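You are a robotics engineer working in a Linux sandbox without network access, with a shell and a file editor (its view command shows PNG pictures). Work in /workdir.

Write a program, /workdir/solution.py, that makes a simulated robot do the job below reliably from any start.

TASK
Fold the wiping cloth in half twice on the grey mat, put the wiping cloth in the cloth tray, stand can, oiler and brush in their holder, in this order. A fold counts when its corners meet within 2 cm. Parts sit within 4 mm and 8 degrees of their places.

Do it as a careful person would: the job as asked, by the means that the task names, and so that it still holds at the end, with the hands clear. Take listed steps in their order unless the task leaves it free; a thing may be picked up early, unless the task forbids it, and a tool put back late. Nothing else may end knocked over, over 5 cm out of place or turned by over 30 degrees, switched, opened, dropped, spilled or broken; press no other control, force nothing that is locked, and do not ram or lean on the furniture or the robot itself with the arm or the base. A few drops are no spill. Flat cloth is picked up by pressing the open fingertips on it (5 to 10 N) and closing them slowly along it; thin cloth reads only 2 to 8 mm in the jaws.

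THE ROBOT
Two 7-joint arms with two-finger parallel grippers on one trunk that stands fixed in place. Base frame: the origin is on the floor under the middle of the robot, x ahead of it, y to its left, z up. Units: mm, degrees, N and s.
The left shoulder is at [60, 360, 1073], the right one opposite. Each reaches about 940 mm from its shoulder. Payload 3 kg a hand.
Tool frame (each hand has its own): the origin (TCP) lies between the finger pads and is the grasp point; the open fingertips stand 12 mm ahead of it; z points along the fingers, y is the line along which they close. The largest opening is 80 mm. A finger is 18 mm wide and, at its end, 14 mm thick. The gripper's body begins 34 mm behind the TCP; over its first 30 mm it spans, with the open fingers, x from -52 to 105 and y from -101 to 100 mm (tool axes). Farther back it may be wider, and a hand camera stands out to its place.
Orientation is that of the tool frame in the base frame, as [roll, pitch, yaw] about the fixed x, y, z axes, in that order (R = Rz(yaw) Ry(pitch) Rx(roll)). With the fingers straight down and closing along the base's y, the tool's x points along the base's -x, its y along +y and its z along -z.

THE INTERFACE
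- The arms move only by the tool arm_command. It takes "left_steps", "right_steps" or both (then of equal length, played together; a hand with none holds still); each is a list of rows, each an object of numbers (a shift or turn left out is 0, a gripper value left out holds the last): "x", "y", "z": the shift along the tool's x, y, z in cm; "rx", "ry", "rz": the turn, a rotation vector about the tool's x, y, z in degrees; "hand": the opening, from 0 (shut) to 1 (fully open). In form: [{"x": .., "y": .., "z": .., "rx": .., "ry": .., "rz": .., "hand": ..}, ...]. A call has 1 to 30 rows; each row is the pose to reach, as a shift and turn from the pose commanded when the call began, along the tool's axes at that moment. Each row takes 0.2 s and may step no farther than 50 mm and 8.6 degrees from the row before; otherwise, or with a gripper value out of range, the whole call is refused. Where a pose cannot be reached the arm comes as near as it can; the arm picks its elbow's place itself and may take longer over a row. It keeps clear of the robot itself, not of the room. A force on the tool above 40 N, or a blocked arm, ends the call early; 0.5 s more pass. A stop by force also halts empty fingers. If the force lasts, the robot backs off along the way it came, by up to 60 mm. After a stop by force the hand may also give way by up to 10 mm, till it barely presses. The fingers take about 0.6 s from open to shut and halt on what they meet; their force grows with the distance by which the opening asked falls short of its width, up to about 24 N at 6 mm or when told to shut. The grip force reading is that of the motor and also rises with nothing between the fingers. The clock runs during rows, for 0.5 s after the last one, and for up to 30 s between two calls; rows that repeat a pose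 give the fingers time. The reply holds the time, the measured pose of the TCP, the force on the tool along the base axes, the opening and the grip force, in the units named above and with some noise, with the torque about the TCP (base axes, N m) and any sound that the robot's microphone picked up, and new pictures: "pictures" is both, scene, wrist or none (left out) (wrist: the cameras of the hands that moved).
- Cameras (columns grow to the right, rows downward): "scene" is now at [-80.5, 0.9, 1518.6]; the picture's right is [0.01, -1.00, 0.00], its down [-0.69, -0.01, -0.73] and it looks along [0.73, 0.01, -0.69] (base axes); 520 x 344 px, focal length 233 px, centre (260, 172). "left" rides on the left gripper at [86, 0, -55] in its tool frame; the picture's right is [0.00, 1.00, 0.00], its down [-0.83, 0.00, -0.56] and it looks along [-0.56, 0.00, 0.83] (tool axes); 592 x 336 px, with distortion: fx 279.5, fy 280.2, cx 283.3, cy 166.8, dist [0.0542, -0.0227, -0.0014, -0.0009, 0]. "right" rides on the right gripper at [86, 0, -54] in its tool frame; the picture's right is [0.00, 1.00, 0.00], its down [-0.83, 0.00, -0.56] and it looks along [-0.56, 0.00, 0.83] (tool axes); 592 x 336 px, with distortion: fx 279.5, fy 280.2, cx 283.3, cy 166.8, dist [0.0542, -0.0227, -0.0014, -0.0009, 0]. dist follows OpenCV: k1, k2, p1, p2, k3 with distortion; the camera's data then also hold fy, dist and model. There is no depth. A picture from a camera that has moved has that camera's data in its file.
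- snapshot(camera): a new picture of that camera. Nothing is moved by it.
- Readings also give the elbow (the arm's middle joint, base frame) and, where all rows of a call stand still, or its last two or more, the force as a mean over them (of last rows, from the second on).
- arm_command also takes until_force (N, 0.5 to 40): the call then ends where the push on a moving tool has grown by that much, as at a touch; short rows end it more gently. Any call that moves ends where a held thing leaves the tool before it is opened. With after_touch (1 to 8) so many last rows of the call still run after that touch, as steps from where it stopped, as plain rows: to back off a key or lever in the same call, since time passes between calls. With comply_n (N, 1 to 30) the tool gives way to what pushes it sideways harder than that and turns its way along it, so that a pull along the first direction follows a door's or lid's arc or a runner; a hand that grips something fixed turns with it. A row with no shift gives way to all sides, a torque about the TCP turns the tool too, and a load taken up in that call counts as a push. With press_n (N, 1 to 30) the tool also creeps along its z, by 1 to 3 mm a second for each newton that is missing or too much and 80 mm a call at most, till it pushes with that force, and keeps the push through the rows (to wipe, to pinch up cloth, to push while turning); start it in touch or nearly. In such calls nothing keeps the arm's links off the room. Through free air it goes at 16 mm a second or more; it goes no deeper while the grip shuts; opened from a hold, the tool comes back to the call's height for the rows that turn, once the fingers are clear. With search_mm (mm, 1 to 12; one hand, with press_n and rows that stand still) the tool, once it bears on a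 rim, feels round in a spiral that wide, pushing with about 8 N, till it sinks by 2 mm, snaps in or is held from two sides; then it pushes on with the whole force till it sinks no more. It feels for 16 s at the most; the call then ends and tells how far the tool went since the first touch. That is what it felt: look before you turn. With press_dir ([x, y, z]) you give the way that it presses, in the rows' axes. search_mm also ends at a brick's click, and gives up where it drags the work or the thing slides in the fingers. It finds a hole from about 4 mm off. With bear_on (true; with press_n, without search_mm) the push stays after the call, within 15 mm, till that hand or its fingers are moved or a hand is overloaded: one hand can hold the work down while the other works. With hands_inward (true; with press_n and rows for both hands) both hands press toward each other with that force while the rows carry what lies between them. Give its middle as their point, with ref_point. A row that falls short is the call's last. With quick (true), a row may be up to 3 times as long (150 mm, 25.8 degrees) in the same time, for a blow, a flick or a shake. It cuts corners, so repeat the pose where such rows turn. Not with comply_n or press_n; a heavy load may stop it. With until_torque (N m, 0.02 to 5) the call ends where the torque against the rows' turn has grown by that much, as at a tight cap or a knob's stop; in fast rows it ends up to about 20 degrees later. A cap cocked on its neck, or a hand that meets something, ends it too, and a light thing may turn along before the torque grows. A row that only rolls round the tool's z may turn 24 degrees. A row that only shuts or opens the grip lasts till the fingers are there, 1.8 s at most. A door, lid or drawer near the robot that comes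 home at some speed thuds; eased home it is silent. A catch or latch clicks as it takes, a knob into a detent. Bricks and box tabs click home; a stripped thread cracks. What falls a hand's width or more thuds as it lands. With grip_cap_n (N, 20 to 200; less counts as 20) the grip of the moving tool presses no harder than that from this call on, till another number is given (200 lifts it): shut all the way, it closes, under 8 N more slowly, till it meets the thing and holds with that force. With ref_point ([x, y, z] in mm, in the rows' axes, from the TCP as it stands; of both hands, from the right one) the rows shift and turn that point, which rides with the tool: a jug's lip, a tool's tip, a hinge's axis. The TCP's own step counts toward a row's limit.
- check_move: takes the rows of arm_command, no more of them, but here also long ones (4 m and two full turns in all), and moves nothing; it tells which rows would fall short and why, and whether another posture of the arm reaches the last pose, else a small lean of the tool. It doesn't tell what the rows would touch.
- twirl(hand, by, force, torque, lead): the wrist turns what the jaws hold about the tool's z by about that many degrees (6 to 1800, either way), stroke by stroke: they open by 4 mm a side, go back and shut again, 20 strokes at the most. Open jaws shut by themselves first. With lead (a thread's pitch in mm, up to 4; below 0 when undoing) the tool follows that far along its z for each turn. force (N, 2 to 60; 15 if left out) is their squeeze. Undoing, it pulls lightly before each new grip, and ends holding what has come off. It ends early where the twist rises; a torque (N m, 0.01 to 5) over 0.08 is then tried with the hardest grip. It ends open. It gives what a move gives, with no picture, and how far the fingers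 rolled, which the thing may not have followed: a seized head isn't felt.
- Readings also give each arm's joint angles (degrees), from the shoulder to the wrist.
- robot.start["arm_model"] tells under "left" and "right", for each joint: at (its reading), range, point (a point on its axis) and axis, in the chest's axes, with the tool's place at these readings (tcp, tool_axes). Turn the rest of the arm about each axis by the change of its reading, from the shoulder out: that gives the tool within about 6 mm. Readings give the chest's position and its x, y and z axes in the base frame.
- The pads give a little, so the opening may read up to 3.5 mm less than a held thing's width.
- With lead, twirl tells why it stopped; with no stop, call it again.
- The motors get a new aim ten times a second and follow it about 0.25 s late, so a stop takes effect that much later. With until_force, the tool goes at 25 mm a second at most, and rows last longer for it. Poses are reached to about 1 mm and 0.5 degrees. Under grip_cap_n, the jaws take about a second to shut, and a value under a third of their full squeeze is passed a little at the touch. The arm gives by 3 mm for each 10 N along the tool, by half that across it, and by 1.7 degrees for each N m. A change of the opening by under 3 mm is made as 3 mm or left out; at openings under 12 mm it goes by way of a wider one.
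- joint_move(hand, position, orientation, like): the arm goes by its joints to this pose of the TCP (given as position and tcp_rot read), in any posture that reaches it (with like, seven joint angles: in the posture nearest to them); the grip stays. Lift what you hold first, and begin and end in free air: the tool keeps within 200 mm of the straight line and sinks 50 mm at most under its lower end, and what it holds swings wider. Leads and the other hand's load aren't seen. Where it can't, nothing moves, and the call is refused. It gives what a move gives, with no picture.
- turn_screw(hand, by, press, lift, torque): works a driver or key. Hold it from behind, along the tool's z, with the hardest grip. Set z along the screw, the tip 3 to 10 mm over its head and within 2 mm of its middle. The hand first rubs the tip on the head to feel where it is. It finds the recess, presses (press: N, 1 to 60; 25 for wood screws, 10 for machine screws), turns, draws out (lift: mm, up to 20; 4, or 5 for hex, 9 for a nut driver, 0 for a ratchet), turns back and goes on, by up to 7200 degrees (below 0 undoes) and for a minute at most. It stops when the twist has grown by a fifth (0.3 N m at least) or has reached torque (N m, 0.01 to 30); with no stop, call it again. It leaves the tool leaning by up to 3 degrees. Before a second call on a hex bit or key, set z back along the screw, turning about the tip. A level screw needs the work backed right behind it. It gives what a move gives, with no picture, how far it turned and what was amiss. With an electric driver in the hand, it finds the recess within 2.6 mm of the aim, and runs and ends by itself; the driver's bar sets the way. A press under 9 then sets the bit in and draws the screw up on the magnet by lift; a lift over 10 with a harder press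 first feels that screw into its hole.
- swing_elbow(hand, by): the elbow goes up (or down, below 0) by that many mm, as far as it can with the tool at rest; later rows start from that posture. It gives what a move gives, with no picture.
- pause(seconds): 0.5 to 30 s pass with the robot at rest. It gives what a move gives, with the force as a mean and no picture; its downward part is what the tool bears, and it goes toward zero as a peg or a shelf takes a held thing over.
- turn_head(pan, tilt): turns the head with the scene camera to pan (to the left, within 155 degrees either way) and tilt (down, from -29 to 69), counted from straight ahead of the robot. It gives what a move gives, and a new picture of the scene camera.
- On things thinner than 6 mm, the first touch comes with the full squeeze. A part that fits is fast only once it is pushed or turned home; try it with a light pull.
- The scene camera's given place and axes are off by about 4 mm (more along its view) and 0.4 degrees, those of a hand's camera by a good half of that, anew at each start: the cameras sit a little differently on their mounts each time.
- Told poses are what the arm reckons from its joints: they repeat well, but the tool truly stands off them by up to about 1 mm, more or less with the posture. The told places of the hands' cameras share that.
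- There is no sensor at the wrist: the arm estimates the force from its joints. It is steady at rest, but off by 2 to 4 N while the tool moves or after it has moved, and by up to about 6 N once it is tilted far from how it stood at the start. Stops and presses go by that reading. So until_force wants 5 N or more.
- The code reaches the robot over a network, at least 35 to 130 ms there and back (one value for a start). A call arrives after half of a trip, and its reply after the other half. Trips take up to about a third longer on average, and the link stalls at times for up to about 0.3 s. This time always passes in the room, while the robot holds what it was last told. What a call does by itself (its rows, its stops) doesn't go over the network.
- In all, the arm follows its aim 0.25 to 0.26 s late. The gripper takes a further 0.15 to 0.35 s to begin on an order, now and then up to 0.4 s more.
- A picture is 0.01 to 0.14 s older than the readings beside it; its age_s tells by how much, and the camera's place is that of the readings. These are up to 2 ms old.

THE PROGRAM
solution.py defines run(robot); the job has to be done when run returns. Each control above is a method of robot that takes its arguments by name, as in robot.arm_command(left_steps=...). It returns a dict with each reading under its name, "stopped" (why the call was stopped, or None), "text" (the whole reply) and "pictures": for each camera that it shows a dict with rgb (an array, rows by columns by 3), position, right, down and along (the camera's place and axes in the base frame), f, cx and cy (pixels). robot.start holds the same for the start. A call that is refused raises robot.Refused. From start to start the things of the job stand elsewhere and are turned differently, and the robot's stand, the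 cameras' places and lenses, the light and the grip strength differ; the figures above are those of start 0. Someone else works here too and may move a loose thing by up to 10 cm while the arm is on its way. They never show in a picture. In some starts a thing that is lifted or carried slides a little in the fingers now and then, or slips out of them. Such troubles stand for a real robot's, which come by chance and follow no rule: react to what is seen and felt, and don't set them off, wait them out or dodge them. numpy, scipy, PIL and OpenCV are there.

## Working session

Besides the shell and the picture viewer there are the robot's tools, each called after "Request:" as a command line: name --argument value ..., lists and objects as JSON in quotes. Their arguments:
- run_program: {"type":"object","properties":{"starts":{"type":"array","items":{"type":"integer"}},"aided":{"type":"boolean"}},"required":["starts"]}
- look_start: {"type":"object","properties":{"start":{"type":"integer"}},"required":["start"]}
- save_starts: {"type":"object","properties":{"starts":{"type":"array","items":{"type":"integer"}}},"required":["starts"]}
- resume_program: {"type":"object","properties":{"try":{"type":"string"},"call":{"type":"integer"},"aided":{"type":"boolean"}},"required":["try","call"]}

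Start 0 reads:
t: 0.0
left_position: [527.5, 128.0, 1034.2]
left_tcp_rot: [-180.0, 0.0, 180.0]
left_ft_force: [0.0, 0.0, 0.0]
left_wrist_torque: [0.0, 0.0, 0.0]
left_opening: 80.0
left_grasp_force: 0.1
left_joint angles: [20.6, -2.1, 5.8, 126.7, 0.2, 55.3, 26.2]
left_elbow: [123.1, 327.1, 1391.9]
right_position: [334.4, -678.0, 1065.2]
right_tcp_rot: [180.0, 0.0, -180.0]
right_ft_force: [0.0, 0.0, 0.0]
right_wrist_torque: [0.0, 0.0, 0.0]
right_opening: 80.0
right_grasp_force: 0.0
right_joint angles: [-49.0, -21.8, -0.2, 142.4, -0.1, 59.3, -49.1]
right_elbow: [32.9, -330.0, 1396.9]
chest position: [-0.1, -0.1, 1073.0]
chest axes: [[1.0, 0.0, 0.0], [0.0, 1.0, 0.0], [0.0, 0.0, 1.0]]
head pan, tilt: [0.6, 43.3]
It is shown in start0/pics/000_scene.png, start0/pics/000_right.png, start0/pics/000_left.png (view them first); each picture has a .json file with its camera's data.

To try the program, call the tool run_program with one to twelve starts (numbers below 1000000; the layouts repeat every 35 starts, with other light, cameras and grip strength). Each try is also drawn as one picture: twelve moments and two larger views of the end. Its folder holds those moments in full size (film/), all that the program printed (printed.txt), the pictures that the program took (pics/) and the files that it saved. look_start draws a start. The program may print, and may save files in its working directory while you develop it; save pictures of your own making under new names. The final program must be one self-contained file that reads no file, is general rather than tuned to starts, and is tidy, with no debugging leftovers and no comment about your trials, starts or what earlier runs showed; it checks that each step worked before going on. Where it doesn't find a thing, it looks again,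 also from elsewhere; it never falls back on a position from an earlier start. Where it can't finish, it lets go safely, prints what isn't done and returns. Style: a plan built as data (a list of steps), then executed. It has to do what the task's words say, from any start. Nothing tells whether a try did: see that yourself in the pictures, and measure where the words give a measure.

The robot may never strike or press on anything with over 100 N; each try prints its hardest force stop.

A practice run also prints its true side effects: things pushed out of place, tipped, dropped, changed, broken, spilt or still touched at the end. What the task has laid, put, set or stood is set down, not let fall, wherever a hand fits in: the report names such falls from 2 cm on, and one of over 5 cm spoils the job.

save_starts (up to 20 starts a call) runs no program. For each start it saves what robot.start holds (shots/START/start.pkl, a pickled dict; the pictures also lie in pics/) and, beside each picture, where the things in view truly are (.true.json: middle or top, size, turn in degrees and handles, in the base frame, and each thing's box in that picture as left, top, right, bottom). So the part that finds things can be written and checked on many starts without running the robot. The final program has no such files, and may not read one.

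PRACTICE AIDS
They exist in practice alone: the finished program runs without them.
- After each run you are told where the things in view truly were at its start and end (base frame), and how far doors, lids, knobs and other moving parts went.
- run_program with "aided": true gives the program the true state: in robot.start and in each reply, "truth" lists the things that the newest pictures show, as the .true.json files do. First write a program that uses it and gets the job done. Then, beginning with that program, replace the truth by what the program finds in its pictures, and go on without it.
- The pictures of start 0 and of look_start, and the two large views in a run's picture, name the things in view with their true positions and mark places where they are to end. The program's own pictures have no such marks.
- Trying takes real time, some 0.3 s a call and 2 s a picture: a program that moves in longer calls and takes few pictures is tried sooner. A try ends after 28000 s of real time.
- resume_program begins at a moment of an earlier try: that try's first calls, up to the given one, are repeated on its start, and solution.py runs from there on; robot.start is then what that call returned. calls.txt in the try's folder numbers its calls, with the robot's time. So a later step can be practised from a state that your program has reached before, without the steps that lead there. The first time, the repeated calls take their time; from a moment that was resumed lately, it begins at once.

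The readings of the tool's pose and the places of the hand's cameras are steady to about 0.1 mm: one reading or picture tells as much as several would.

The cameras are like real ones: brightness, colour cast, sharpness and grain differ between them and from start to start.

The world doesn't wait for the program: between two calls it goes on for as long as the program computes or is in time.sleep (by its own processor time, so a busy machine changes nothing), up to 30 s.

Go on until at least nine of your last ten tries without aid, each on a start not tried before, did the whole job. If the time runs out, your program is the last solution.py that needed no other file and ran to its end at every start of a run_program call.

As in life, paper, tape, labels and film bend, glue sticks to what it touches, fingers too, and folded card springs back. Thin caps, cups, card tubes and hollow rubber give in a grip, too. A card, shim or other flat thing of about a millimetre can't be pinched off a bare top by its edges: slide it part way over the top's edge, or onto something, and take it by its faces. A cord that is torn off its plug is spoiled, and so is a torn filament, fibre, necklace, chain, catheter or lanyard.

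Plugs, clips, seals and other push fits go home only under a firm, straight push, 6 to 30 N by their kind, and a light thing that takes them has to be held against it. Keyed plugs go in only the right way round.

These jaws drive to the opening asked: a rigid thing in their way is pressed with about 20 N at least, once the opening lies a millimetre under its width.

```bash
cd /workdir; ls -laR . | head -50; cat start0/pics/*.json; nproc; free -g; python3 -c "import cv2, scipy, numpy; print(cv2.__version__, scipy.__version__, numpy.__version__)"
```

```text
.:
total 16
drwxr-xr-x  4 agent agent 4096 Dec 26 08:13 .
drwxr-xr-x 22 root  root  4096 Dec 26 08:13 ..
drwxr-xr-x  2 agent agent 4096 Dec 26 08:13 pics
drwxr-xr-x  3 agent agent 4096 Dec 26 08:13 start0

./pics:
total 8
drwxr-xr-x 2 agent agent 4096 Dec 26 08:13 .
drwxr-xr-x 4 agent agent 4096 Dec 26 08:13 ..

./start0:
total 12
drwxr-xr-x 3 agent agent 4096 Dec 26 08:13 .
drwxr-xr-x 4 agent agent 4096 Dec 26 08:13 ..
drwxr-xr-x 2 agent agent 4096 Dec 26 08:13 pics

./start0/pics:
total 740
drwxr-xr-x 2 agent agent   4096 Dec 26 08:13 .
drwxr-xr-x 3 agent agent   4096 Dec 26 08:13 ..
-rw-r--r-- 1 agent agent    274 Jan  1  1970 000_left.json
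-rw-r--r-- 1 agent agent 242635 Jan  1  1970 000_left.png
-rw-r--r-- 1 agent agent    276 Jan  1  1970 000_right.json
-rw-r--r-- 1 agent agent 264004 Jan  1  1970 000_right.png
-rw-r--r-- 1 agent agent    191 Jan  1  1970 000_scene.json
-rw-r--r-- 1 agent agent 223947 Jan  1  1970 000_scene.png
{"position": [442.3, 127.6, 1088.2], "right": [0.0017, 1.0, 0.0003], "down": [0.8272, -0.0016, 0.5619], "along": [0.5619, -0.0007, -0.8272], "f": 279.5, "cx": 283.3, "cy": 166.8, "fy": 280.2, "dist": [0.0542, -0.0227, -0.0014, -0.0009, 0], "model": "radial", "age_s": 0.069}{"position": [249.2, -677.6, 1119.2], "right": [0.0007, 1.0, -0.0003], "down": [0.8272, -0.0004, 0.5621], "along": [0.5621, -0.0007, -0.8272], "f": 279.5, "cx": 283.3, "cy": 166.8, "fy": 280.2, "dist": [0.0542, -0.0227, -0.0014, -0.0009, 0], "model": "radial", "age_s": 0.087}{"position": [-80.5, 0.9, 1518.6], "right": [0.0098, -1.0, 0.0], "down": [-0.6862, -0.0067, -0.7274], "along": [0.7273, 0.0071, -0.6863], "f": 233.1, "cx": 260.0, "cy": 172.0, "age_s": 0.081}2
               total        used        free      shared  buff/cache   available
Mem:               3           0           3           0           0           3
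Swap:              0           0           0
4.12.0 1.16.1 2.3.5
```

View /workdir/start0/pics/000_scene.png

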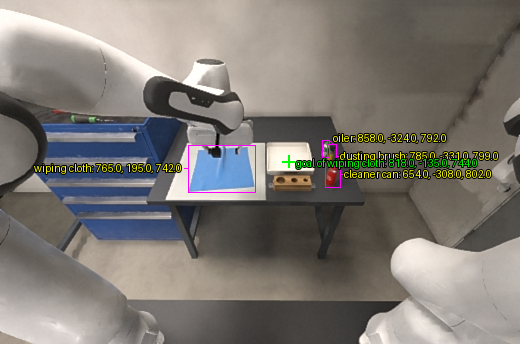

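View /workdir/start0/pics/000_left.png

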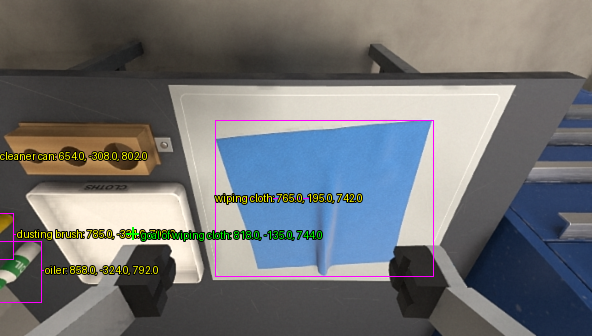

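View /workdir/start0/pics/000_right.png

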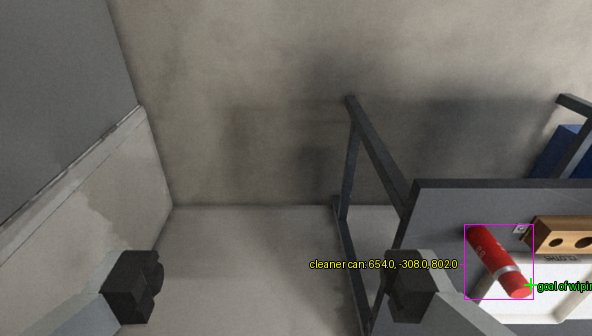

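Request:
save_starts --starts '[0,1,2,3,4,5,6,7,8,9,10,11,12,13,14,15,16,17,18,19]'

```text
shots/0: start.pkl, pics/000_scene.true.json, pics/000_right.true.json, pics/000_left.true.json
shots/1: start.pkl, pics/000_scene.true.json, pics/000_right.true.json, pics/000_left.true.json
shots/2: start.pkl, pics/000_scene.true.json, pics/000_right.true.json, pics/000_left.true.json
shots/3: start.pkl, pics/000_scene.true.json, pics/000_right.true.json, pics/000_left.true.json
shots/4: start.pkl, pics/000_scene.true.json, pics/000_right.true.json, pics/000_left.true.json
shots/5: start.pkl, pics/000_scene.true.json, pics/000_right.true.json, pics/000_left.true.json
shots/6: start.pkl, pics/000_scene.true.json, pics/000_right.true.json, pics/000_left.true.json
shots/7: start.pkl, pics/000_scene.true.json, pics/000_right.true.json, pics/000_left.true.json
shots/8: start.pkl, pics/000_scene.true.json, pics/000_right.true.json, pics/000_left.true.json
shots/9: start.pkl, pics/000_scene.true.json, pics/000_right.true.json, pics/000_left.true.json
shots/10: start.pkl, pics/000_scene.true.json, pics/000_right.true.json, pics/000_left.true.json
shots/11: start.pkl, pics/000_scene.true.json, pics/000_right.true.json, pics/000_left.true.json
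shots/12: start.pkl, pics/000_scene.true.json, pics/000_right.true.json, pics/000_left.true.json
shots/13: start.pkl, pics/000_scene.true.json, pics/000_right.true.json, pics/000_left.true.json
shots/14: start.pkl, pics/000_scene.true.json, pics/000_right.true.json, pics/000_left.true.json
shots/15: start.pkl, pics/000_scene.true.json, pics/000_right.true.json, pics/000_left.true.json
shots/16: start.pkl, pics/000_scene.true.json, pics/000_right.true.json, pics/000_left.true.json
shots/17: start.pkl, pics/000_scene.true.json, pics/000_right.true.json, pics/000_left.true.json
shots/18: start.pkl, pics/000_scene.true.json, pics/000_right.true.json, pics/000_left.true.json
shots/19: start.pkl, pics/000_scene.true.json, pics/000_right.true.json, pics/000_left.true.json
```

Request:
look_start --start 1

```text
t: 0.0
left_position: [560.4, 165.5, 1065.5]
left_tcp_rot: [-180.0, 0.0, 180.0]
left_ft_force: [0.0, 0.0, 0.0]
left_wrist_torque: [0.0, 0.0, 0.0]
left_opening: 79.9
left_grasp_force: 0.1
left_joint angles: [16.3, -1.5, 4.9, 121.1, 0.2, 60.3, 21.1]
left_elbow: [129.0, 332.2, 1390.9]
right_position: [602.2, -323.3, 1072.2]
right_tcp_rot: [180.0, 0.0, -180.0]
right_ft_force: [0.0, 0.0, 0.0]
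right_wrist_torque: [0.0, 0.0, 0.0]
right_opening: 79.9
right_grasp_force: 0.1
right_joint angles: [2.6, -0.7, 1.3, 119.2, 0.0, 61.5, 3.9]
right_elbow: [138.2, -355.0, 1389.9]
chest position: [-0.0, 0.1, 1072.7]
chest axes: [[1.0, 0.0, 0.0], [0.0, 1.0, 0.0], [0.0, 0.0, 1.0]]
head pan, tilt: [2.4, 43.4]
pictures: runs/002_start1/pics/000_scene.png, runs/002_start1/pics/000_right.png, runs/002_start1/pics/000_left.png
```

Request:
save_starts --starts '[20,21,22,23,24,25,26,27,28,29,30,31,32,33,34]'

```text
shots/20: start.pkl, pics/000_scene.true.json, pics/000_right.true.json, pics/000_left.true.json
shots/21: start.pkl, pics/000_scene.true.json, pics/000_right.true.json, pics/000_left.true.json
shots/22: start.pkl, pics/000_scene.true.json, pics/000_right.true.json, pics/000_left.true.json
shots/23: start.pkl, pics/000_scene.true.json, pics/000_right.true.json, pics/000_left.true.json
shots/24: start.pkl, pics/000_scene.true.json, pics/000_right.true.json, pics/000_left.true.json
shots/25: start.pkl, pics/000_scene.true.json, pics/000_right.true.json, pics/000_left.true.json
shots/26: start.pkl, pics/000_scene.true.json, pics/000_right.true.json, pics/000_left.true.json
shots/27: start.pkl, pics/000_scene.true.json, pics/000_right.true.json, pics/000_left.true.json
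shots/28: start.pkl, pics/000_scene.true.json, pics/000_right.true.json, pics/000_left.true.json
shots/29: start.pkl, pics/000_scene.true.json, pics/000_right.true.json, pics/000_left.true.json
shots/30: start.pkl, pics/000_scene.true.json, pics/000_right.true.json, pics/000_left.true.json
shots/31: start.pkl, pics/000_scene.true.json, pics/000_right.true.json, pics/000_left.true.json
shots/32: start.pkl, pics/000_scene.true.json, pics/000_right.true.json, pics/000_left.true.json
shots/33: start.pkl, pics/000_scene.true.json, pics/000_right.true.json, pics/000_left.true.json
shots/34: start.pkl, pics/000_scene.true.json, pics/000_right.true.json, pics/000_left.true.json
```

```bash
cd /workdir; cat shots/0/pics/000_scene.true.json; echo; cat shots/1/pics/000_scene.true.json; echo; python3 -c "
import pickle
s=pickle.load(open('shots/0/start.pkl','rb'))
for k,v in s.items():
    if k=='pictures':
        for c,p in v.items(): print(c,{a:(b if a!='rgb' else b.shape) for a,b in p.items()})
    else: print(k,v)
"
```

```text
{"time_s": 0.0, "things": [{"name": "wiping cloth", "centre": [765.0, 195.0, 742.0], "corners": [[899.0, 343.0, 741.0], [604.0, 327.0, 741.0], [633.0, 33.0, 741.0], [926.0, 79.0, 741.0]], "top_z": 765.0, "own_corners": [[604.0, 327.0, 741.0], [633.0, 33.0, 741.0], [926.0, 79.0, 741.0], [899.0, 343.0, 741.0]], "lies_open": 0.95, "box": [188, 145, 255, 192]}, {"name": "grey mat", "top": [760.0, 200.0, 740.0], "size": [420.0, 400.0], "yaw": -90.0}, {"name": "cloth tray", "top": [818.0, -135.0, 744.0], "size": [210.0, 210.0], "yaw": -90.0}, {"name": "cleaner can", "centre": [654.0, -308.0, 802.0], "size": [40.0, 40.0, 125.0], "yaw": -65.0, "tilt": 0, "foot_top_z": [740.0, 865.0], "box": [325, 161, 340, 187]}, {"name": "oiler", "centre": [858.0, -324.0, 792.0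], "size": [28.0, 28.0, 104.0], "yaw": -79.0, "tilt": 0, "foot_top_z": [740.0, 844.0], "box": [322, 140, 329, 157]}, {"name": "dusting brush", "centre": [785.0, -331.0, 799.0], "size": [22.0, 22.0, 118.0], "yaw": -78.0, "tilt": 0, "foot_top_z": [740.0, 858.0], "box": [327, 144, 336, 166]}]}
{"time_s": 0.0, "things": [{"name": "wiping cloth", "centre": [765.0, 195.0, 742.0], "corners": [[899.0, 343.0, 741.0], [604.0, 327.0, 741.0], [633.0, 33.0, 741.0], [926.0, 79.0, 741.0]], "top_z": 765.0, "own_corners": [[604.0, 327.0, 741.0], [633.0, 33.0, 741.0], [926.0, 79.0, 741.0], [899.0, 343.0, 741.0]], "lies_open": 0.95, "box": [185, 139, 260, 191]}, {"name": "grey mat", "top": [760.0, 200.0, 740.0], "size": [420.0, 400.0], "yaw": -90.0}, {"name": "cloth tray", "top": [818.0, -135.0, 744.0], "size": [210.0, 210.0], "yaw": -90.0}, {"name": "cleaner can", "centre": [628.0, -323.0, 802.0], "size": [40.0, 40.0, 125.0], "yaw": -94.0, "tilt": 0, "foot_top_z": [740.0, 865.0], "box": [345, 166, 364, 195]}, {"name": "oiler", "centre": [731.0, -333.0, 792.0], "size": [28.0, 28.0, 104.0], "yaw": -125.0, "tilt": 0, "foot_top_z": [740.0, 844.0], "box": [345, 155, 355, 176]}, {"name": "dusting brush", "centre": [849.0, -315.0, 799.0], "size": [22.0, 22.0, 118.0], "yaw": -89.0, "tilt": 0, "foot_top_z": [740.0, 858.0], "box": [337, 133, 347, 156]}, {"name": "cloth tray", "centre": [818.0, -135.0, 755.0], "size": [220.0, 220.0, 30.0], "yaw": -90.0, "tilt": 0, "foot_top_z": [740.0, 770.0], "box": [275, 138, 328, 176]}]}
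stopped None
text t: 0.0
left_position: [527.5, 128.0, 1034.2]
left_tcp_rot: [-180.0, 0.0, 180.0]
left_ft_force: [0.0, 0.0, 0.0]
left_wrist_torque: [0.0, 0.0, 0.0]
left_opening: 80.0
left_grasp_force: 0.1
left_joint angles: [20.6, -2.1, 5.8, 126.7, 0.2, 55.3, 26.2]
left_elbow: [123.1, 327.1, 1391.9]
right_position: [334.4, -678.0, 1065.2]
right_tcp_rot: [180.0, 0.0, -180.0]
right_ft_force: [0.0, 0.0, 0.0]
right_wrist_torque: [0.0, 0.0, 0.0]
right_opening: 80.0
right_grasp_force: 0.0
right_joint angles: [-49.0, -21.8, -0.2, 142.4, -0.1, 59.3, -49.1]
right_elbow: [32.9, -330.0, 1396.9]
chest position: [-0.1, -0.1, 1073.0]
chest axes: [[1.0, 0.0, 0.0], [0.0, 1.0, 0.0], [0.0, 0.0, 1.0]]
head pan, tilt: [0.6, 43.3]
t 0.0
left_position [527.5, 128.0, 1034.2]
left_tcp_rot [-180.0, 0.0, 180.0]
left_ft_force [0.0, 0.0, 0.0]
left_wrist_torque [0.0, 0.0, 0.0]
left_opening 80.0
left_grasp_force 0.1
left_joint angles [20.6, -2.1, 5.8, 126.7, 0.2, 55.3, 26.2]
left_elbow [123.1, 327.1, 1391.9]
right_position [334.4, -678.0, 1065.2]
right_tcp_rot [180.0, 0.0, -180.0]
right_ft_force [0.0, 0.0, 0.0]
right_wrist_torque [0.0, 0.0, 0.0]
right_opening 80.0
right_grasp_force 0.0
right_joint angles [-49.0, -21.8, -0.2, 142.4, -0.1, 59.3, -49.1]
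right_elbow [32.9, -330.0, 1396.9]
chest position [-0.1, -0.1, 1073.0]
chest axes [[1.0, 0.0, 0.0], [0.0, 1.0, 0.0], [0.0, 0.0, 1.0]]
head pan, tilt [0.6, 43.3]
scene {'position': array([-8.0500e+01,  9.0000e-01,  1.5186e+03]), 'right': array([ 0.0098, -1.    ,  0.    ]), 'down': array([-0.6862, -0.0067, -0.7274]), 'along': array([ 0.7273,  0.0071, -0.6863]), 'f': 233.1, 'cx': 260.0, 'cy': 172.0, 'age_s': 0.081, 'rgb': (344, 520, 3)}
right {'position': array([ 249.2, -677.6, 1119.2]), 'right': array([ 7.e-04,  1.e+00, -3.e-04]), 'down': array([ 8.272e-01, -4.000e-04,  5.621e-01]), 'along': array([ 5.621e-01, -7.000e-04, -8.272e-01]), 'f': 279.5, 'cx': 283.3, 'cy': 166.8, 'fy': 280.2, 'dist': array([ 0.0542, -0.0227, -0.0014, -0.0009,  0.    ]), 'model': 'radial', 'age_s': 0.087, 'rgb': (336, 592, 3)}
left {'position': array([ 442.3,  127.6, 1088.2]), 'right': array([1.7e-03, 1.0e+00, 3.0e-04]), 'down': array([ 0.8272, -0.0016,  0.5619]), 'along': array([ 5.619e-01, -7.000e-04, -8.272e-01]), 'f': 279.5, 'cx': 283.3, 'cy': 166.8, 'fy': 280.2, 'dist': array([ 0.0542, -0.0227, -0.0014, -0.0009,  0.    ]), 'model': 'radial', 'age_s': 0.069, 'rgb': (336, 592, 3)}
arm_model {'left': {'at': [20.55, -2.09, 5.8, 126.74, 0.24, 55.34, 26.18], 'range': [[-164.0, 164.0], [-99.0, 99.0], [-164.0, 164.0], [6.0, 174.0], [-164.0, 164.0], [-33.0, 179.0], [-209.0, 119.0]], 'point': [[60.0, 360.0, 0.0], [60.0, 360.0, 0.0], [49.2, 364.0, 315.8], [123.1, 327.4, 318.8], [448.4, 166.9, 168.2], [448.4, 166.9, 168.2], [527.4, 128.1, 61.2]], 'axis': [[0.0, 0.0, -1.0], [0.351, 0.9364, 0.0], [0.0341, -0.0128, -0.9993], [0.4438, 0.8961, 0.0037], [-0.738, 0.3631, 0.5687], [0.4417, 0.8972, 0.0003], [-0.0001, -0.0003, 1.0]], 'slides': [False, False, False, False, False, False, False], 'tcp': [527.4, 128.1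, -38.8], 'tool_axes': [[-1.0, 0.0006, -0.0001], [0.0006, 1.0, 0.0003], [0.0001, 0.0003, -1.0]]}, 'right': {'at': [-48.97, -21.76, -0.21, 142.41, -0.11, 59.33, -49.12], 'range': [[-164.0, 164.0], [-99.0, 99.0], [-164.0, 164.0], [6.0, 174.0], [-164.0, 164.0], [-33.0, 179.0], [-209.0, 119.0]], 'point': [[60.0, -360.0, 0.0], [60.0, -360.0, 0.0], [-16.9, -271.6, 293.5], [33.2, -329.6, 324.1], [276.8, -611.3, 199.2], [276.8, -611.3, 199.2], [334.4, -677.8, 92.3]], 'axis': [[0.0, 0.0, 1.0], [0.7543, 0.6565, 0.0], [-0.2433, 0.2796, 0.9288], [0.7566, 0.6539, 0.0013], [0.5631, -0.6504, -0.5099], [0.7559, 0.6547, -0.0003], [-0.0001, -0.0003, -1.0]], 'slides': [False, False, False, False, False, False, False], 'tcp': [334.4, -677.9, -7.7], 'tool_axes': [[-1.0, -0.0003, 0.0001], [-0.0003, 1.0, -0.0003], [-0.0001, -0.0003, -1.0]]}}
```

```bash
cd /workdir; cat > survey.py <<'E'
import json,pickle,glob
import numpy as np
for i in range(35):
    th={}
    for c in ('scene','left','right'):
        for t in json.load(open(f'shots/{i}/pics/000_{c}.true.json'))['things']:
            th.setdefault(t['name'],{}).update(t)
    s=pickle.load(open(f'shots/{i}/start.pkl','rb'))
    print(i,'L',s['left_position'],'R',s['right_position'],s['head pan, tilt'], s['chest position'])
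    for n,t in th.items():
        print('    ',n,{k:v for k,v in t.items() if k not in('name','box','corners')})
E
python3 survey.py | head -150
```

```text
0 L [527.5, 128.0, 1034.2] R [334.4, -678.0, 1065.2] [0.6, 43.3] [-0.1, -0.1, 1073.0]
     wiping cloth {'centre': [765.0, 195.0, 742.0], 'top_z': 765.0, 'own_corners': [[604.0, 327.0, 741.0], [633.0, 33.0, 741.0], [926.0, 79.0, 741.0], [899.0, 343.0, 741.0]], 'lies_open': 0.95}
     grey mat {'top': [760.0, 200.0, 740.0], 'size': [420.0, 400.0], 'yaw': -90.0}
     cloth tray {'top': [818.0, -135.0, 744.0], 'size': [210.0, 210.0], 'yaw': -90.0}
     cleaner can {'centre': [654.0, -308.0, 802.0], 'size': [40.0, 40.0, 125.0], 'yaw': -65.0, 'tilt': 0, 'foot_top_z': [740.0, 865.0]}
     oiler {'centre': [858.0, -324.0, 792.0], 'size': [28.0, 28.0, 104.0], 'yaw': -79.0, 'tilt': 0, 'foot_top_z': [740.0, 844.0]}
     dusting brush {'centre': [785.0, -331.0, 799.0], 'size': [22.0, 22.0, 118.0], 'yaw': -78.0, 'tilt': 0, 'foot_top_z': [740.0, 858.0]}
1 L [560.4, 165.5, 1065.5] R [602.2, -323.3, 1072.2] [2.4, 43.4] [-0.0, 0.1, 1072.7]
     wiping cloth {'centre': [765.0, 195.0, 742.0], 'top_z': 765.0, 'own_corners': [[604.0, 327.0, 741.0], [633.0, 33.0, 741.0], [926.0, 79.0, 741.0], [899.0, 343.0, 741.0]], 'lies_open': 0.95}
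     grey mat {'top': [760.0, 200.0, 740.0], 'size': [420.0, 400.0], 'yaw': -90.0}
     cloth tray {'top': [818.0, -135.0, 744.0], 'size': [220.0, 220.0, 30.0], 'yaw': -90.0, 'centre': [818.0, -135.0, 755.0], 'tilt': 0, 'foot_top_z': [740.0, 770.0]}
     cleaner can {'centre': [628.0, -323.0, 802.0], 'size': [40.0, 40.0, 125.0], 'yaw': -94.0, 'tilt': 0, 'foot_top_z': [740.0, 865.0]}
     oiler {'centre': [731.0, -333.0, 792.0], 'size': [28.0, 28.0, 104.0], 'yaw': -125.0, 'tilt': 0, 'foot_top_z': [740.0, 844.0]}
     dusting brush {'centre': [849.0, -315.0, 799.0], 'size': [22.0, 22.0, 118.0], 'yaw': -89.0, 'tilt': 0, 'foot_top_z': [740.0, 858.0]}
2 L [653.1, 208.6, 1005.0] R [562.2, -255.0, 993.3] [4.4, 42.3] [-0.1, -0.0, 1072.8]
     wiping cloth {'centre': [765.0, 195.0, 742.0], 'top_z': 765.0, 'own_corners': [[604.0, 327.0, 741.0], [633.0, 33.0, 741.0], [926.0, 79.0, 741.0], [899.0, 343.0, 741.0]], 'lies_open': 0.95}
     grey mat {'top': [760.0, 200.0, 740.0], 'size': [420.0, 400.0], 'yaw': -90.0}
     cloth tray {'top': [818.0, -135.0, 744.0], 'size': [220.0, 220.0, 30.0], 'yaw': -90.0, 'centre': [818.0, -135.0, 755.0], 'tilt': 0, 'foot_top_z': [740.0, 770.0]}
     cleaner can {'centre': [600.0, -264.0, 802.0], 'size': [40.0, 40.0, 125.0], 'yaw': -120.0, 'tilt': 0, 'foot_top_z': [740.0, 865.0]}
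     oiler {'centre': [651.0, -328.0, 792.0], 'size': [28.0, 28.0, 104.0], 'yaw': -87.0, 'tilt': 0, 'foot_top_z': [740.0, 844.0]}
     dusting brush {'centre': [716.0, -311.0, 799.0], 'size': [22.0, 22.0, 118.0], 'yaw': -97.0, 'tilt': 0, 'foot_top_z': [740.0, 858.0]}
3 L [635.2, 157.5, 1010.9] R [531.1, -333.8, 1022.6] [-3.8, 45.4] [0.0, -0.1, 1073.1]
     wiping cloth {'centre': [765.0, 195.0, 742.0], 'top_z': 765.0, 'own_corners': [[604.0, 327.0, 741.0], [633.0, 33.0, 741.0], [926.0, 79.0, 741.0], [899.0, 343.0, 741.0]], 'lies_open': 0.95}
     grey mat {'top': [760.0, 200.0, 740.0], 'size': [420.0, 400.0], 'yaw': -90.0}
     cloth tray {'top': [818.0, -135.0, 744.0], 'size': [220.0, 220.0, 30.0], 'yaw': -90.0, 'centre': [818.0, -135.0, 755.0], 'tilt': 0, 'foot_top_z': [740.0, 770.0]}
     cleaner can {'centre': [596.0, -336.0, 802.0], 'size': [40.0, 40.0, 125.0], 'yaw': -70.0, 'tilt': 0, 'foot_top_z': [740.0, 865.0]}
     oiler {'centre': [828.0, -326.0, 792.0], 'size': [28.0, 28.0, 104.0], 'yaw': -91.0, 'tilt': 0, 'foot_top_z': [740.0, 844.0]}
     dusting brush {'centre': [704.0, -327.0, 799.0], 'size': [22.0, 22.0, 118.0], 'yaw': -98.0, 'tilt': 0, 'foot_top_z': [740.0, 858.0]}
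4 L [588.1, 133.8, 1079.0] R [533.3, -346.6, 1008.3] [4.8, 44.6] [0.1, -0.1, 1072.9]
     wiping cloth {'centre': [765.0, 195.0, 742.0], 'top_z': 765.0, 'own_corners': [[604.0, 327.0, 741.0], [633.0, 33.0, 741.0], [926.0, 79.0, 741.0], [899.0, 343.0, 741.0]], 'lies_open': 0.95}
     grey mat {'top': [760.0, 200.0, 740.0], 'size': [420.0, 400.0], 'yaw': -90.0}
     cloth tray {'top': [818.0, -135.0, 744.0], 'size': [220.0, 220.0, 30.0], 'yaw': -90.0, 'centre': [818.0, -135.0, 755.0], 'tilt': 0, 'foot_top_z': [740.0, 770.0]}
     cleaner can {'centre': [586.0, -308.0, 802.0], 'size': [40.0, 40.0, 125.0], 'yaw': -89.0, 'tilt': 0, 'foot_top_z': [740.0, 865.0]}
     oiler {'centre': [734.0, -287.0, 792.0], 'size': [28.0, 28.0, 104.0], 'yaw': -116.0, 'tilt': 0, 'foot_top_z': [740.0, 844.0]}
     dusting brush {'centre': [706.0, -337.0, 799.0], 'size': [22.0, 22.0, 118.0], 'yaw': -56.0, 'tilt': 0, 'foot_top_z': [740.0, 858.0]}
5 L [554.1, 203.6, 1062.0] R [334.0, -678.1, 1032.9] [4.9, 43.0] [0.1, 0.0, 1073.1]
     wiping cloth {'centre': [765.0, 195.0, 742.0], 'top_z': 765.0, 'own_corners': [[604.0, 327.0, 741.0], [633.0, 33.0, 741.0], [926.0, 79.0, 741.0], [899.0, 343.0, 741.0]], 'lies_open': 0.95}
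     grey mat {'top': [760.0, 200.0, 740.0], 'size': [420.0, 400.0], 'yaw': -90.0}
     cloth tray {'top': [818.0, -135.0, 744.0], 'size': [210.0, 210.0], 'yaw': -90.0}
     cleaner can {'centre': [646.0, -328.0, 802.0], 'size': [40.0, 40.0, 125.0], 'yaw': -85.0, 'tilt': 0, 'foot_top_z': [740.0, 865.0]}
     oiler {'centre': [732.0, -332.0, 792.0], 'size': [28.0, 28.0, 104.0], 'yaw': -68.0, 'tilt': 0, 'foot_top_z': [740.0, 844.0]}
     dusting brush {'centre': [739.0, -285.0, 799.0], 'size': [22.0, 22.0, 118.0], 'yaw': -76.0, 'tilt': 0, 'foot_top_z': [740.0, 858.0]}
6 L [642.9, 141.1, 1044.4] R [557.3, -266.3, 1097.4] [-1.8, 45.2] [0.2, 0.1, 1073.0]
     wiping cloth {'centre': [765.0, 195.0, 742.0], 'top_z': 765.0, 'own_corners': [[604.0, 327.0, 741.0], [633.0, 33.0, 741.0], [926.0, 79.0, 741.0], [899.0, 343.0, 741.0]], 'lies_open': 0.95}
     grey mat {'top': [760.0, 200.0, 740.0], 'size': [420.0, 400.0], 'yaw': -90.0}
     cloth tray {'top': [818.0, -135.0, 744.0], 'size': [220.0, 220.0, 30.0], 'yaw': -90.0, 'centre': [818.0, -135.0, 755.0], 'tilt': 0, 'foot_top_z': [740.0, 770.0]}
     cleaner can {'centre': [593.0, -320.0, 802.0], 'size': [40.0, 40.0, 125.0], 'yaw': -77.0, 'tilt': 0, 'foot_top_z': [740.0, 865.0]}
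     oiler {'centre': [790.0, -349.0, 792.0], 'size': [28.0, 28.0, 104.0], 'yaw': -107.0, 'tilt': 0, 'foot_top_z': [740.0, 844.0]}
     dusting brush {'centre': [780.0, -280.0, 799.0], 'size': [22.0, 22.0, 118.0], 'yaw': -112.0, 'tilt': 0, 'foot_top_z': [740.0, 858.0]}
7 L [515.0, 104.1, 1028.1] R [333.9, -678.2, 1062.0] [3.5, 44.1] [0.1, -0.1, 1073.1]
     wiping cloth {'centre': [765.0, 195.0, 742.0], 'top_z': 765.0, 'own_corners': [[604.0, 327.0, 741.0], [633.0, 33.0, 741.0], [926.0, 79.0, 741.0], [899.0, 343.0, 741.0]], 'lies_open': 0.95}
     grey mat {'top': [760.0, 200.0, 740.0], 'size': [420.0, 400.0], 'yaw': -90.0}
     cloth tray {'top': [818.0, -135.0, 744.0], 'size': [210.0, 210.0], 'yaw': -90.0}
     cleaner can {'centre': [611.0, -287.0, 802.0], 'size': [40.0, 40.0, 125.0], 'yaw': -114.0, 'tilt': 0, 'foot_top_z': [740.0, 865.0]}
     oiler {'centre': [692.0, -314.0, 792.0], 'size': [28.0, 28.0, 104.0], 'yaw': -59.0, 'tilt': 0, 'foot_top_z': [740.0, 844.0]}
     dusting brush {'centre': [764.0, -346.0, 799.0], 'size': [22.0, 22.0, 118.0], 'yaw': -54.0, 'tilt': 0, 'foot_top_z': [740.0, 858.0]}
8 L [541.1, 210.8, 1032.2] R [582.9, -380.7, 1022.9] [1.8, 43.9] [-0.0, 0.0, 1073.1]
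     wiping cloth {'centre': [765.0, 195.0, 742.0], 'top_z': 765.0, 'own_corners': [[604.0, 327.0, 741.0], [633.0, 33.0, 741.0], [926.0, 79.0, 741.0], [899.0, 343.0, 741.0]], 'lies_open': 0.95}
     grey mat {'top': [760.0, 200.0, 740.0], 'size': [420.0, 400.0], 'yaw': -90.0}
     cloth tray {'top': [818.0, -135.0, 744.0], 'size': [220.0, 220.0, 30.0], 'yaw': -90.0, 'centre': [818.0, -135.0, 755.0], 'tilt': 0, 'foot_top_z': [740.0, 770.0]}
     cleaner can {'centre': [646.0, -303.0, 802.0], 'size': [40.0, 40.0, 125.0], 'yaw': -76.0, 'tilt': 0, 'foot_top_z': [740.0, 865.0]}
     oiler {'centre': [798.0, -352.0, 792.0], 'size': [28.0, 28.0, 104.0], 'yaw': -103.0, 'tilt': 0, 'foot_top_z': [740.0, 844.0]}
     dusting brush {'centre': [818.0, -302.0, 799.0], 'size': [22.0, 22.0, 118.0], 'yaw': -71.0, 'tilt': 0, 'foot_top_z': [740.0, 858.0]}
9 L [521.4, 182.8, 1042.0] R [336.2, -675.5, 1027.9] [2.5, 43.4] [-0.0, -0.0, 1073.0]
     wiping cloth {'centre': [765.0, 195.0, 742.0], 'top_z': 765.0, 'own_corners': [[604.0, 327.0, 741.0], [633.0, 33.0, 741.0], [926.0, 79.0, 741.0], [899.0, 343.0, 741.0]], 'lies_open': 0.95}
     grey mat {'top': [760.0, 200.0, 740.0], 'size': [420.0, 400.0], 'yaw': -90.0}
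     cloth tray {'top': [818.0, -135.0, 744.0], 'size': [210.0, 210.0], 'yaw': -90.0}
     cleaner can {'centre': [641.0, -308.0, 802.0], 'size': [40.0, 40.0, 125.0], 'yaw': -69.0, 'tilt': 0, 'foot_top_z': [740.0, 865.0]}
     oiler {'centre': [719.0, -327.0, 792.0], 'size': [28.0, 28.0, 104.0], 'yaw': -75.0, 'tilt': 0, 'foot_top_z': [740.0, 844.0]}
     dusting brush {'centre': [799.0, -278.0, 799.0], 'size': [22.0, 22.0, 118.0], 'yaw': -113.0, 'tilt': 0, 'foot_top_z': [740.0, 858.0]}
10 L [647.0, 138.7, 1033.3] R [569.0, -280.7, 1023.9] [1.1, 43.1] [-0.0, -0.1, 1073.0]
     wiping cloth {'centre': [765.0, 195.0, 742.0], 'top_z': 765.0, 'own_corners': [[604.0, 327.0, 741.0], [633.0, 33.0, 741.0], [926.0, 79.0, 741.0], [899.0, 343.0, 741.0]], 'lies_open': 0.95}
     grey mat {'top': [760.0, 200.0, 740.0], 'size': [420.0, 400.0], 'yaw': -90.0}
     cloth tray {'top': [818.0, -135.0, 744.0], 'size': [220.0, 220.0, 30.0], 'yaw': -90.0, 'centre': [818.0, -135.0, 755.0], 'tilt': 0, 'foot_top_z': [740.0, 770.0]}
     cleaner can {'centre': [596.0, -272.0, 802.0], 'size': [40.0, 40.0, 125.0], 'yaw': -82.0, 'tilt': 0, 'foot_top_z': [740.0, 865.0]}
     oiler {'centre': [614.0, -340.0, 792.0], 'size': [28.0, 28.0, 104.0], 'yaw': -60.0, 'tilt': 0, 'foot_top_z': [740.0, 844.0]}
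     dusting brush {'centre': [753.0, -283.0, 799.0], 'size': [22.0, 22.0, 118.0], 'yaw': -121.0, 'tilt': 0, 'foot_top_z': [740.0, 858.0]}
11 L [517.0, 165.7, 1094.7] R [334.6, -677.3, 1003.2] [-1.0, 43.1] [0.0, 0.0, 1072.8]
     wiping cloth {'centre': [765.0, 195.0, 742.0], 'top_z': 765.0, 'own_corners': [[604.0, 327.0, 741.0], [633.0, 33.0, 741.0], [926.0, 79.0, 741.0], [899.0, 343.0, 741.0]], 'lies_open': 0.95}
     grey mat {'top': [760.0, 200.0, 740.0], 'size': [420.0, 400.0], 'yaw': -90.0}
     cloth tray {'top': [818.0, -135.0, 744.0], 'size': [210.0, 210.0], 'yaw': -90.0}
     cleaner can {'centre': [666.0, -322.0, 802.0], 'size': [40.0, 40.0, 125.0], 'yaw': -116.0, 'tilt': 0, 'foot_top_z': [740.0, 865.0]}
     oiler {'centre': [604.0, -308.0, 792.0], 'size': [28.0, 28.0, 104.0], 'yaw': -100.0, 'tilt': 0, 'foot_top_z': [740.0, 844.0]}
     dusting brush {'centre': [852.0, -298.0, 799.0], 'size': [22.0, 22.0, 118.0], 'yaw': -61.0, 'tilt': 0, 'foot_top_z': [740.0, 858.0]}
12 L [529.7, 129.2, 1093.2] R [584.9, -340.6, 1090.2] [1.7, 43.9] [0.0, 0.0, 1072.9]
     wiping cloth {'centre': [765.0, 195.0, 742.0], 'top_z': 765.0, 'own_corners': [[604.0, 327.0, 741.0], [633.0, 33.0, 741.0], [926.0, 79.0, 741.0], [899.0, 343.0, 741.0]], 'lies_open': 0.95}
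     grey mat {'top': [760.0, 200.0, 740.0], 'size': [420.0, 400.0], 'yaw': -90.0}
     cloth tray {'top': [818.0, -135.0, 744.0], 'size': [210.0, 210.0], 'yaw': -90.0}
     cleaner can {'centre': [626.0, -275.0, 802.0], 'size': [40.0, 40.0, 125.0], 'yaw': -117.0, 'tilt': 0, 'foot_top_z': [740.0, 865.0]}
     oiler {'centre': [839.0, -296.0, 792.0], 'size': [28.0, 28.0, 104.0], 'yaw': -81.0, 'tilt': 0, 'foot_top_z': [740.0, 844.0]}
     dusting brush {'centre': [744.0, -302.0, 799.0], 'size': [22.0, 22.0, 118.0], 'yaw': -112.0, 'tilt': 0, 'foot_top_z': [740.0, 858.0]}
13 L [488.6, 189.7, 1029.2] R [511.0, -301.8, 1084.7] [-0.2, 43.7] [-0.3, 0.1, 1073.1]
     wiping cloth {'centre': [765.0, 195.0, 742.0], 'top_z': 765.0, 'own_corners': [[604.0, 327.0, 741.0], [633.0, 33.0, 741.0], [926.0, 79.0, 741.0], [899.0, 343.0, 741.0]], 'lies_open': 0.95}
     grey mat {'top': [760.0, 200.0, 740.0], 'size': [420.0, 400.0], 'yaw': -90.0}
     cloth tray {'top': [818.0, -135.0, 744.0], 'size': [210.0, 210.0], 'yaw': -90.0}
     cleaner can {'centre': [667.0, -315.0, 802.0], 'size': [40.0, 40.0, 125.0], 'yaw': -75.0, 'tilt': 0, 'foot_top_z': [740.0, 865.0]}
     oiler {'centre': [729.0, -295.0, 792.0], 'size': [28.0, 28.0, 104.0], 'yaw': -84.0, 'tilt': 0, 'foot_top_z': [740.0, 844.0]}
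     dusting brush {'centre': [820.0, -296.0, 799.0], 'size': [22.0, 22.0, 118.0], 'yaw': -110.0, 'tilt': 0, 'foot_top_z': [740.0, 858.0]}
14 L [605.9, 161.8, 1070.8] R [603.5, -326.6, 1018.1] [1.4, 42.9] [0.1, 0.0, 1073.1]
     wiping cloth {'centre': [765.0, 195.0, 742.0], 'top_z': 765.0, 'own_corners': [[604.0, 327.0, 741.0], [633.0, 33.0, 741.0], [926.0, 79.0, 741.0], [899.0, 343.0, 741.0]], 'lies_open': 0.95}
     grey mat {'top': [760.0, 200.0, 740.0], 'size': [420.0, 400.0], 'yaw': -90.0}
     cloth tray {'top': [818.0, -135.0, 744.0], 'size': [220.0, 220.0, 30.0], 'yaw': -90.0, 'centre': [818.0, -135.0, 755.0], 'tilt': 0, 'foot_top_z': [740.0, 770.0]}
     cleaner can {'centre': [647.0, -322.0, 802.0], 'size': [40.0, 40.0, 125.0], 'yaw': -111.0, 'tilt': 0, 'foot_top_z': [740.0, 865.0]}
     oiler {'centre': [720.0, -322.0, 792.0], 'size': [28.0, 28.0, 104.0], 'yaw': -84.0, 'tilt': 0, 'foot_top_z': [740.0, 844.0]}
     dusting brush {'centre': [839.0, -337.0, 799.0], 'size': [22.0, 22.0, 118.0], 'yaw': -66.0, 'tilt': 0, 'foot_top_z': [740.0, 858.0]}
15 L [534.5, 100.5, 1002.5] R [494.3, -250.2, 1088.4] [1.3, 42.7] [-0.0, -0.0, 1072.9]
     wiping cloth {'centre': [765.0, 195.0, 742.0], 'top_z': 765.0, 'own_corners': [[604.0, 327.0, 741.0], [633.0, 33.0, 741.0], [926.0, 79.0, 741.0], [899.0, 343.0, 741.0]], 'lies_open': 0.95}
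     grey mat {'top': [760.0, 200.0, 740.0], 'size': [420.0, 400.0], 'yaw': -90.0}
     cloth tray {'top': [818.0, -135.0, 744.0], 'size': [220.0, 220.0, 30.0], 'yaw': -90.0, 'centre': [818.0, -135.0, 755.0], 'tilt': 0, 'foot_top_z': [740.0, 770.0]}
     cleaner can {'centre': [666.0, -292.0, 802.0], 'size': [40.0, 40.0, 125.0], 'yaw': -66.0, 'tilt': 0, 'foot_top_z': [740.0, 865.0]}
     oiler {'centre': [717.0, -353.0, 792.0], 'size': [28.0, 28.0, 104.0], 'yaw': -80.0, 'tilt': 0, 'foot_top_z': [740.0, 844.0]}
     dusting brush {'centre': [766.0, -354.0, 799.0], 'size': [22.0, 22.0, 118.0], 'yaw': -57.0, 'tilt': 0, 'foot_top_z': [740.0, 858.0]}
16 L [555.8, 221.7, 1001.5] R [570.1, -310.7, 1071.0] [0.4, 43.1] [-0.0, -0.0, 1073.0]
     wiping cloth {'centre': [765.0, 195.0, 742.0], 'top_z': 765.0, 'own_corners': [[604.0, 327.0, 741.0], [633.0, 33.0, 741.0], [926.0, 79.0, 741.0], [899.0, 343.0, 741.0]], 'lies_open': 0.95}
     grey mat {'top': [760.0, 200.0, 740.0], 'size': [420.0, 400.0], 'yaw': -90.0}
     cloth tray {'top': [818.0, -135.0, 744.0], 'size': [220.0, 220.0, 30.0], 'yaw': -90.0, 'centre': [818.0, -135.0, 755.0], 'tilt': 0, 'foot_top_z': [740.0, 770.0]}
     cleaner can {'centre': [598.0, -321.0, 802.0], 'size': [40.0, 40.0, 125.0], 'yaw': -83.0, 'tilt': 0, 'foot_top_z': [740.0, 865.0]}
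     oiler {'centre': [674.0, -321.0, 792.0], 'size': [28.0, 28.0, 104.0], 'yaw': -127.0, 'tilt': 0, 'foot_top_z': [740.0, 844.0]}
     dusting brush {'centre': [830.0, -333.0, 799.0], 'size': [22.0, 22.0, 118.0], 'yaw': -92.0, 'tilt': 0, 'foot_top_z': [740.0, 858.0]}
17 L [565.2, 179.7, 1084.4] R [609.2, -267.1, 1048.4] [2.9, 43.5] [-0.1, 0.0, 1073.0]
     wiping cloth {'centre': [765.0, 195.0, 742.0], 'top_z': 765.0, 'own_corners': [[604.0, 327.0, 741.0], [633.0, 33.0, 741.0], [926.0, 79.0, 741.0], [899.0, 343.0, 741.0]], 'lies_open': 0.95}
     grey mat {'top': [760.0, 200.0, 740.0], 'size': [420.0, 400.0], 'yaw': -90.0}
     cloth tray {'top': [818.0, -135.0, 744.0], 'size': [220.0, 220.0, 30.0], 'yaw': -90.0, 'centre': [818.0, -135.0, 755.0], 'tilt': 0, 'foot_top_z': [740.0, 770.0]}
     cleaner can {'centre': [631.0, -284.0, 802.0], 'size': [40.0, 40.0, 125.0], 'yaw': -88.0, 'tilt': 0, 'foot_top_z': [740.0, 865.0]}
     oiler {'centre': [721.0, -332.0, 792.0], 'size': [28.0, 28.0, 104.0], 'yaw': -67.0, 'tilt': 0, 'foot_top_z': [740.0, 844.0]}
     dusting brush {'centre': [805.0, -322.0, 799.0], 'size': [22.0, 22.0, 118.0], 'yaw': -83.0, 'tilt': 0, 'foot_top_z': [740.0, 858.0]}
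18 L [551.7, 206.7, 1085.8] R [331.9, -679.9, 1000.7] [-2.1, 38.4] [0.0, -0.1, 1073.1]
     wiping cloth {'centre': [765.0, 195.0, 742.0], 'top_z': 765.0, 'own_corners': [[604.0, 327.0, 741.0], [633.0, 33.0, 741.0], [926.0, 79.0, 741.0], [899.0, 343.0, 741.0]], 'lies_open': 0.95}
     grey mat {'top': [760.0, 200.0, 740.0], 'size': [420.0, 400.0], 'yaw': -90.0}
     cloth tray {'top': [818.0, -135.0, 744.0], 'size': [210.0, 210.0], 'yaw': -90.0}
     cleaner can {'centre': [618.0, -330.0, 802.0], 'size': [40.0, 40.0, 125.0], 'yaw': -64.0, 'tilt': 0, 'foot_top_z': [740.0, 865.0]}
     oiler {'centre': [836.0, -343.0, 792.0], 'size': [28.0, 28.0, 104.0], 'yaw': -87.0, 'tilt': 0, 'foot_top_z': [740.0, 844.0]}
     dusting brush {'centre': [713.0, -321.0, 799.0], 'size': [22.0, 22.0, 118.0], 'yaw': -115.0, 'tilt': 0, 'foot_top_z': [740.0, 858.0]}
19 L [535.7, 123.7, 1076.4] R [564.4, -364.2, 1057.1] [-0.6, 43.7] [0.2, 0.1, 1072.9]
     wiping cloth {'centre': [765.0, 195.0, 742.0], 'top_z': 765.0, 'own_corners': [[604.0, 327.0, 741.0], [633.0, 33.0, 741.0], [926.0, 79.0, 741.0], [899.0, 343.0, 741.0]], 'lies_open': 0.95}
     grey mat {'top': [760.0, 200.0, 740.0], 'size': [420.0, 400.0], 'yaw': -90.0}
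     cloth tray {'top': [818.0, -135.0, 744.0], 'size': [210.0, 210.0], 'yaw': -90.0}
     cleaner can {'centre': [649.0, -291.0, 802.0], 'size': [40.0, 40.0, 125.0], 'yaw': -95.0, 'tilt': 0, 'foot_top_z': [740.0, 865.0]}
     oiler {'centre': [727.0, -347.0, 792.0], 'size': [28.0, 28.0, 104.0], 'yaw': -114.0, 'tilt': 0, 'foot_top_z': [740.0, 844.0]}
     dusting brush {'centre': [835.0, -316.0, 799.0], 'size': [22.0, 22.0, 118.0], 'yaw': -82.0, 'tilt': 0, 'foot_top_z': [740.0, 858.0]}
20 L [601.6, 121.5, 1069.9] R [617.9, -314.4, 1086.1] [0.7, 43.1] [0.1, 0.1, 1073.1]
     wiping cloth {'centre': [765.0, 195.0, 742.0], 'top_z': 765.0, 'own_corners': [[604.0, 327.0, 741.0], [633.0, 33.0, 741.0], [926.0, 79.0, 741.0], [899.0, 343.0, 741.0]], 'lies_open': 0.95}
     grey mat {'top': [760.0, 200.0, 740.0], 'size': [420.0, 400.0], 'yaw': -90.0}
     cloth tray {'top': [818.0, -135.0, 744.0], 'size': [220.0, 220.0, 30.0], 'yaw': -90.0, 'centre': [818.0, -135.0, 755.0], 'tilt': 0, 'foot_top_z': [740.0, 770.0]}
     cleaner can {'centre': [659.0, -352.0, 802.0], 'size': [40.0, 40.0, 125.0], 'yaw': -115.0, 'tilt': 0, 'foot_top_z': [740.0, 865.0]}
     oiler {'centre': [675.0, -275.0, 792.0], 'size': [28.0, 28.0, 104.0], 'yaw': -113.0, 'tilt': 0, 'foot_top_z': [740.0, 844.0]}
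     dusting brush {'centre': [819.0, -292.0, 799.0], 'size': [22.0, 22.0, 118.0], 'yaw': -78.0, 'tilt': 0, 'foot_top_z': [740.0, 858.0]}
21 L [511.4, 164.4, 1086.0] R [332.9, -679.6, 1049.7] [4.3, 42.7] [0.1, -0.1, 1073.1]
     wiping cloth {'centre': [765.0, 195.0, 742.0], 'top_z': 765.0, 'own_corners': [[604.0, 327.0, 741.0], [633.0, 33.0, 741.0], [926.0, 79.0, 741.0], [899.0, 343.0, 741.0]], 'lies_open': 0.95}
     grey mat {'top': [760.0, 200.0, 740.0], 'size': [420.0, 400.0], 'yaw': -90.0}
```

```bash
cd /workdir; python3 -c "
import pickle,numpy as np
from PIL import Image
for k in range(3):
  ims=[]
  for i in range(k*12,min(35,k*12+12)):
    s=pickle.load(open(f'shots/{i}/start.pkl','rb'))
    ims.append(s['pictures']['scene']['rgb'])
  while len(ims)<12: ims.append(np.zeros_like(ims[0]))
  Image.fromarray(np.vstack([np.hstack(ims[r*3:r*3+3]) for r in range(4)])).save(f'pics/scenes{k}.png')
"
```

```text
(no output)
```

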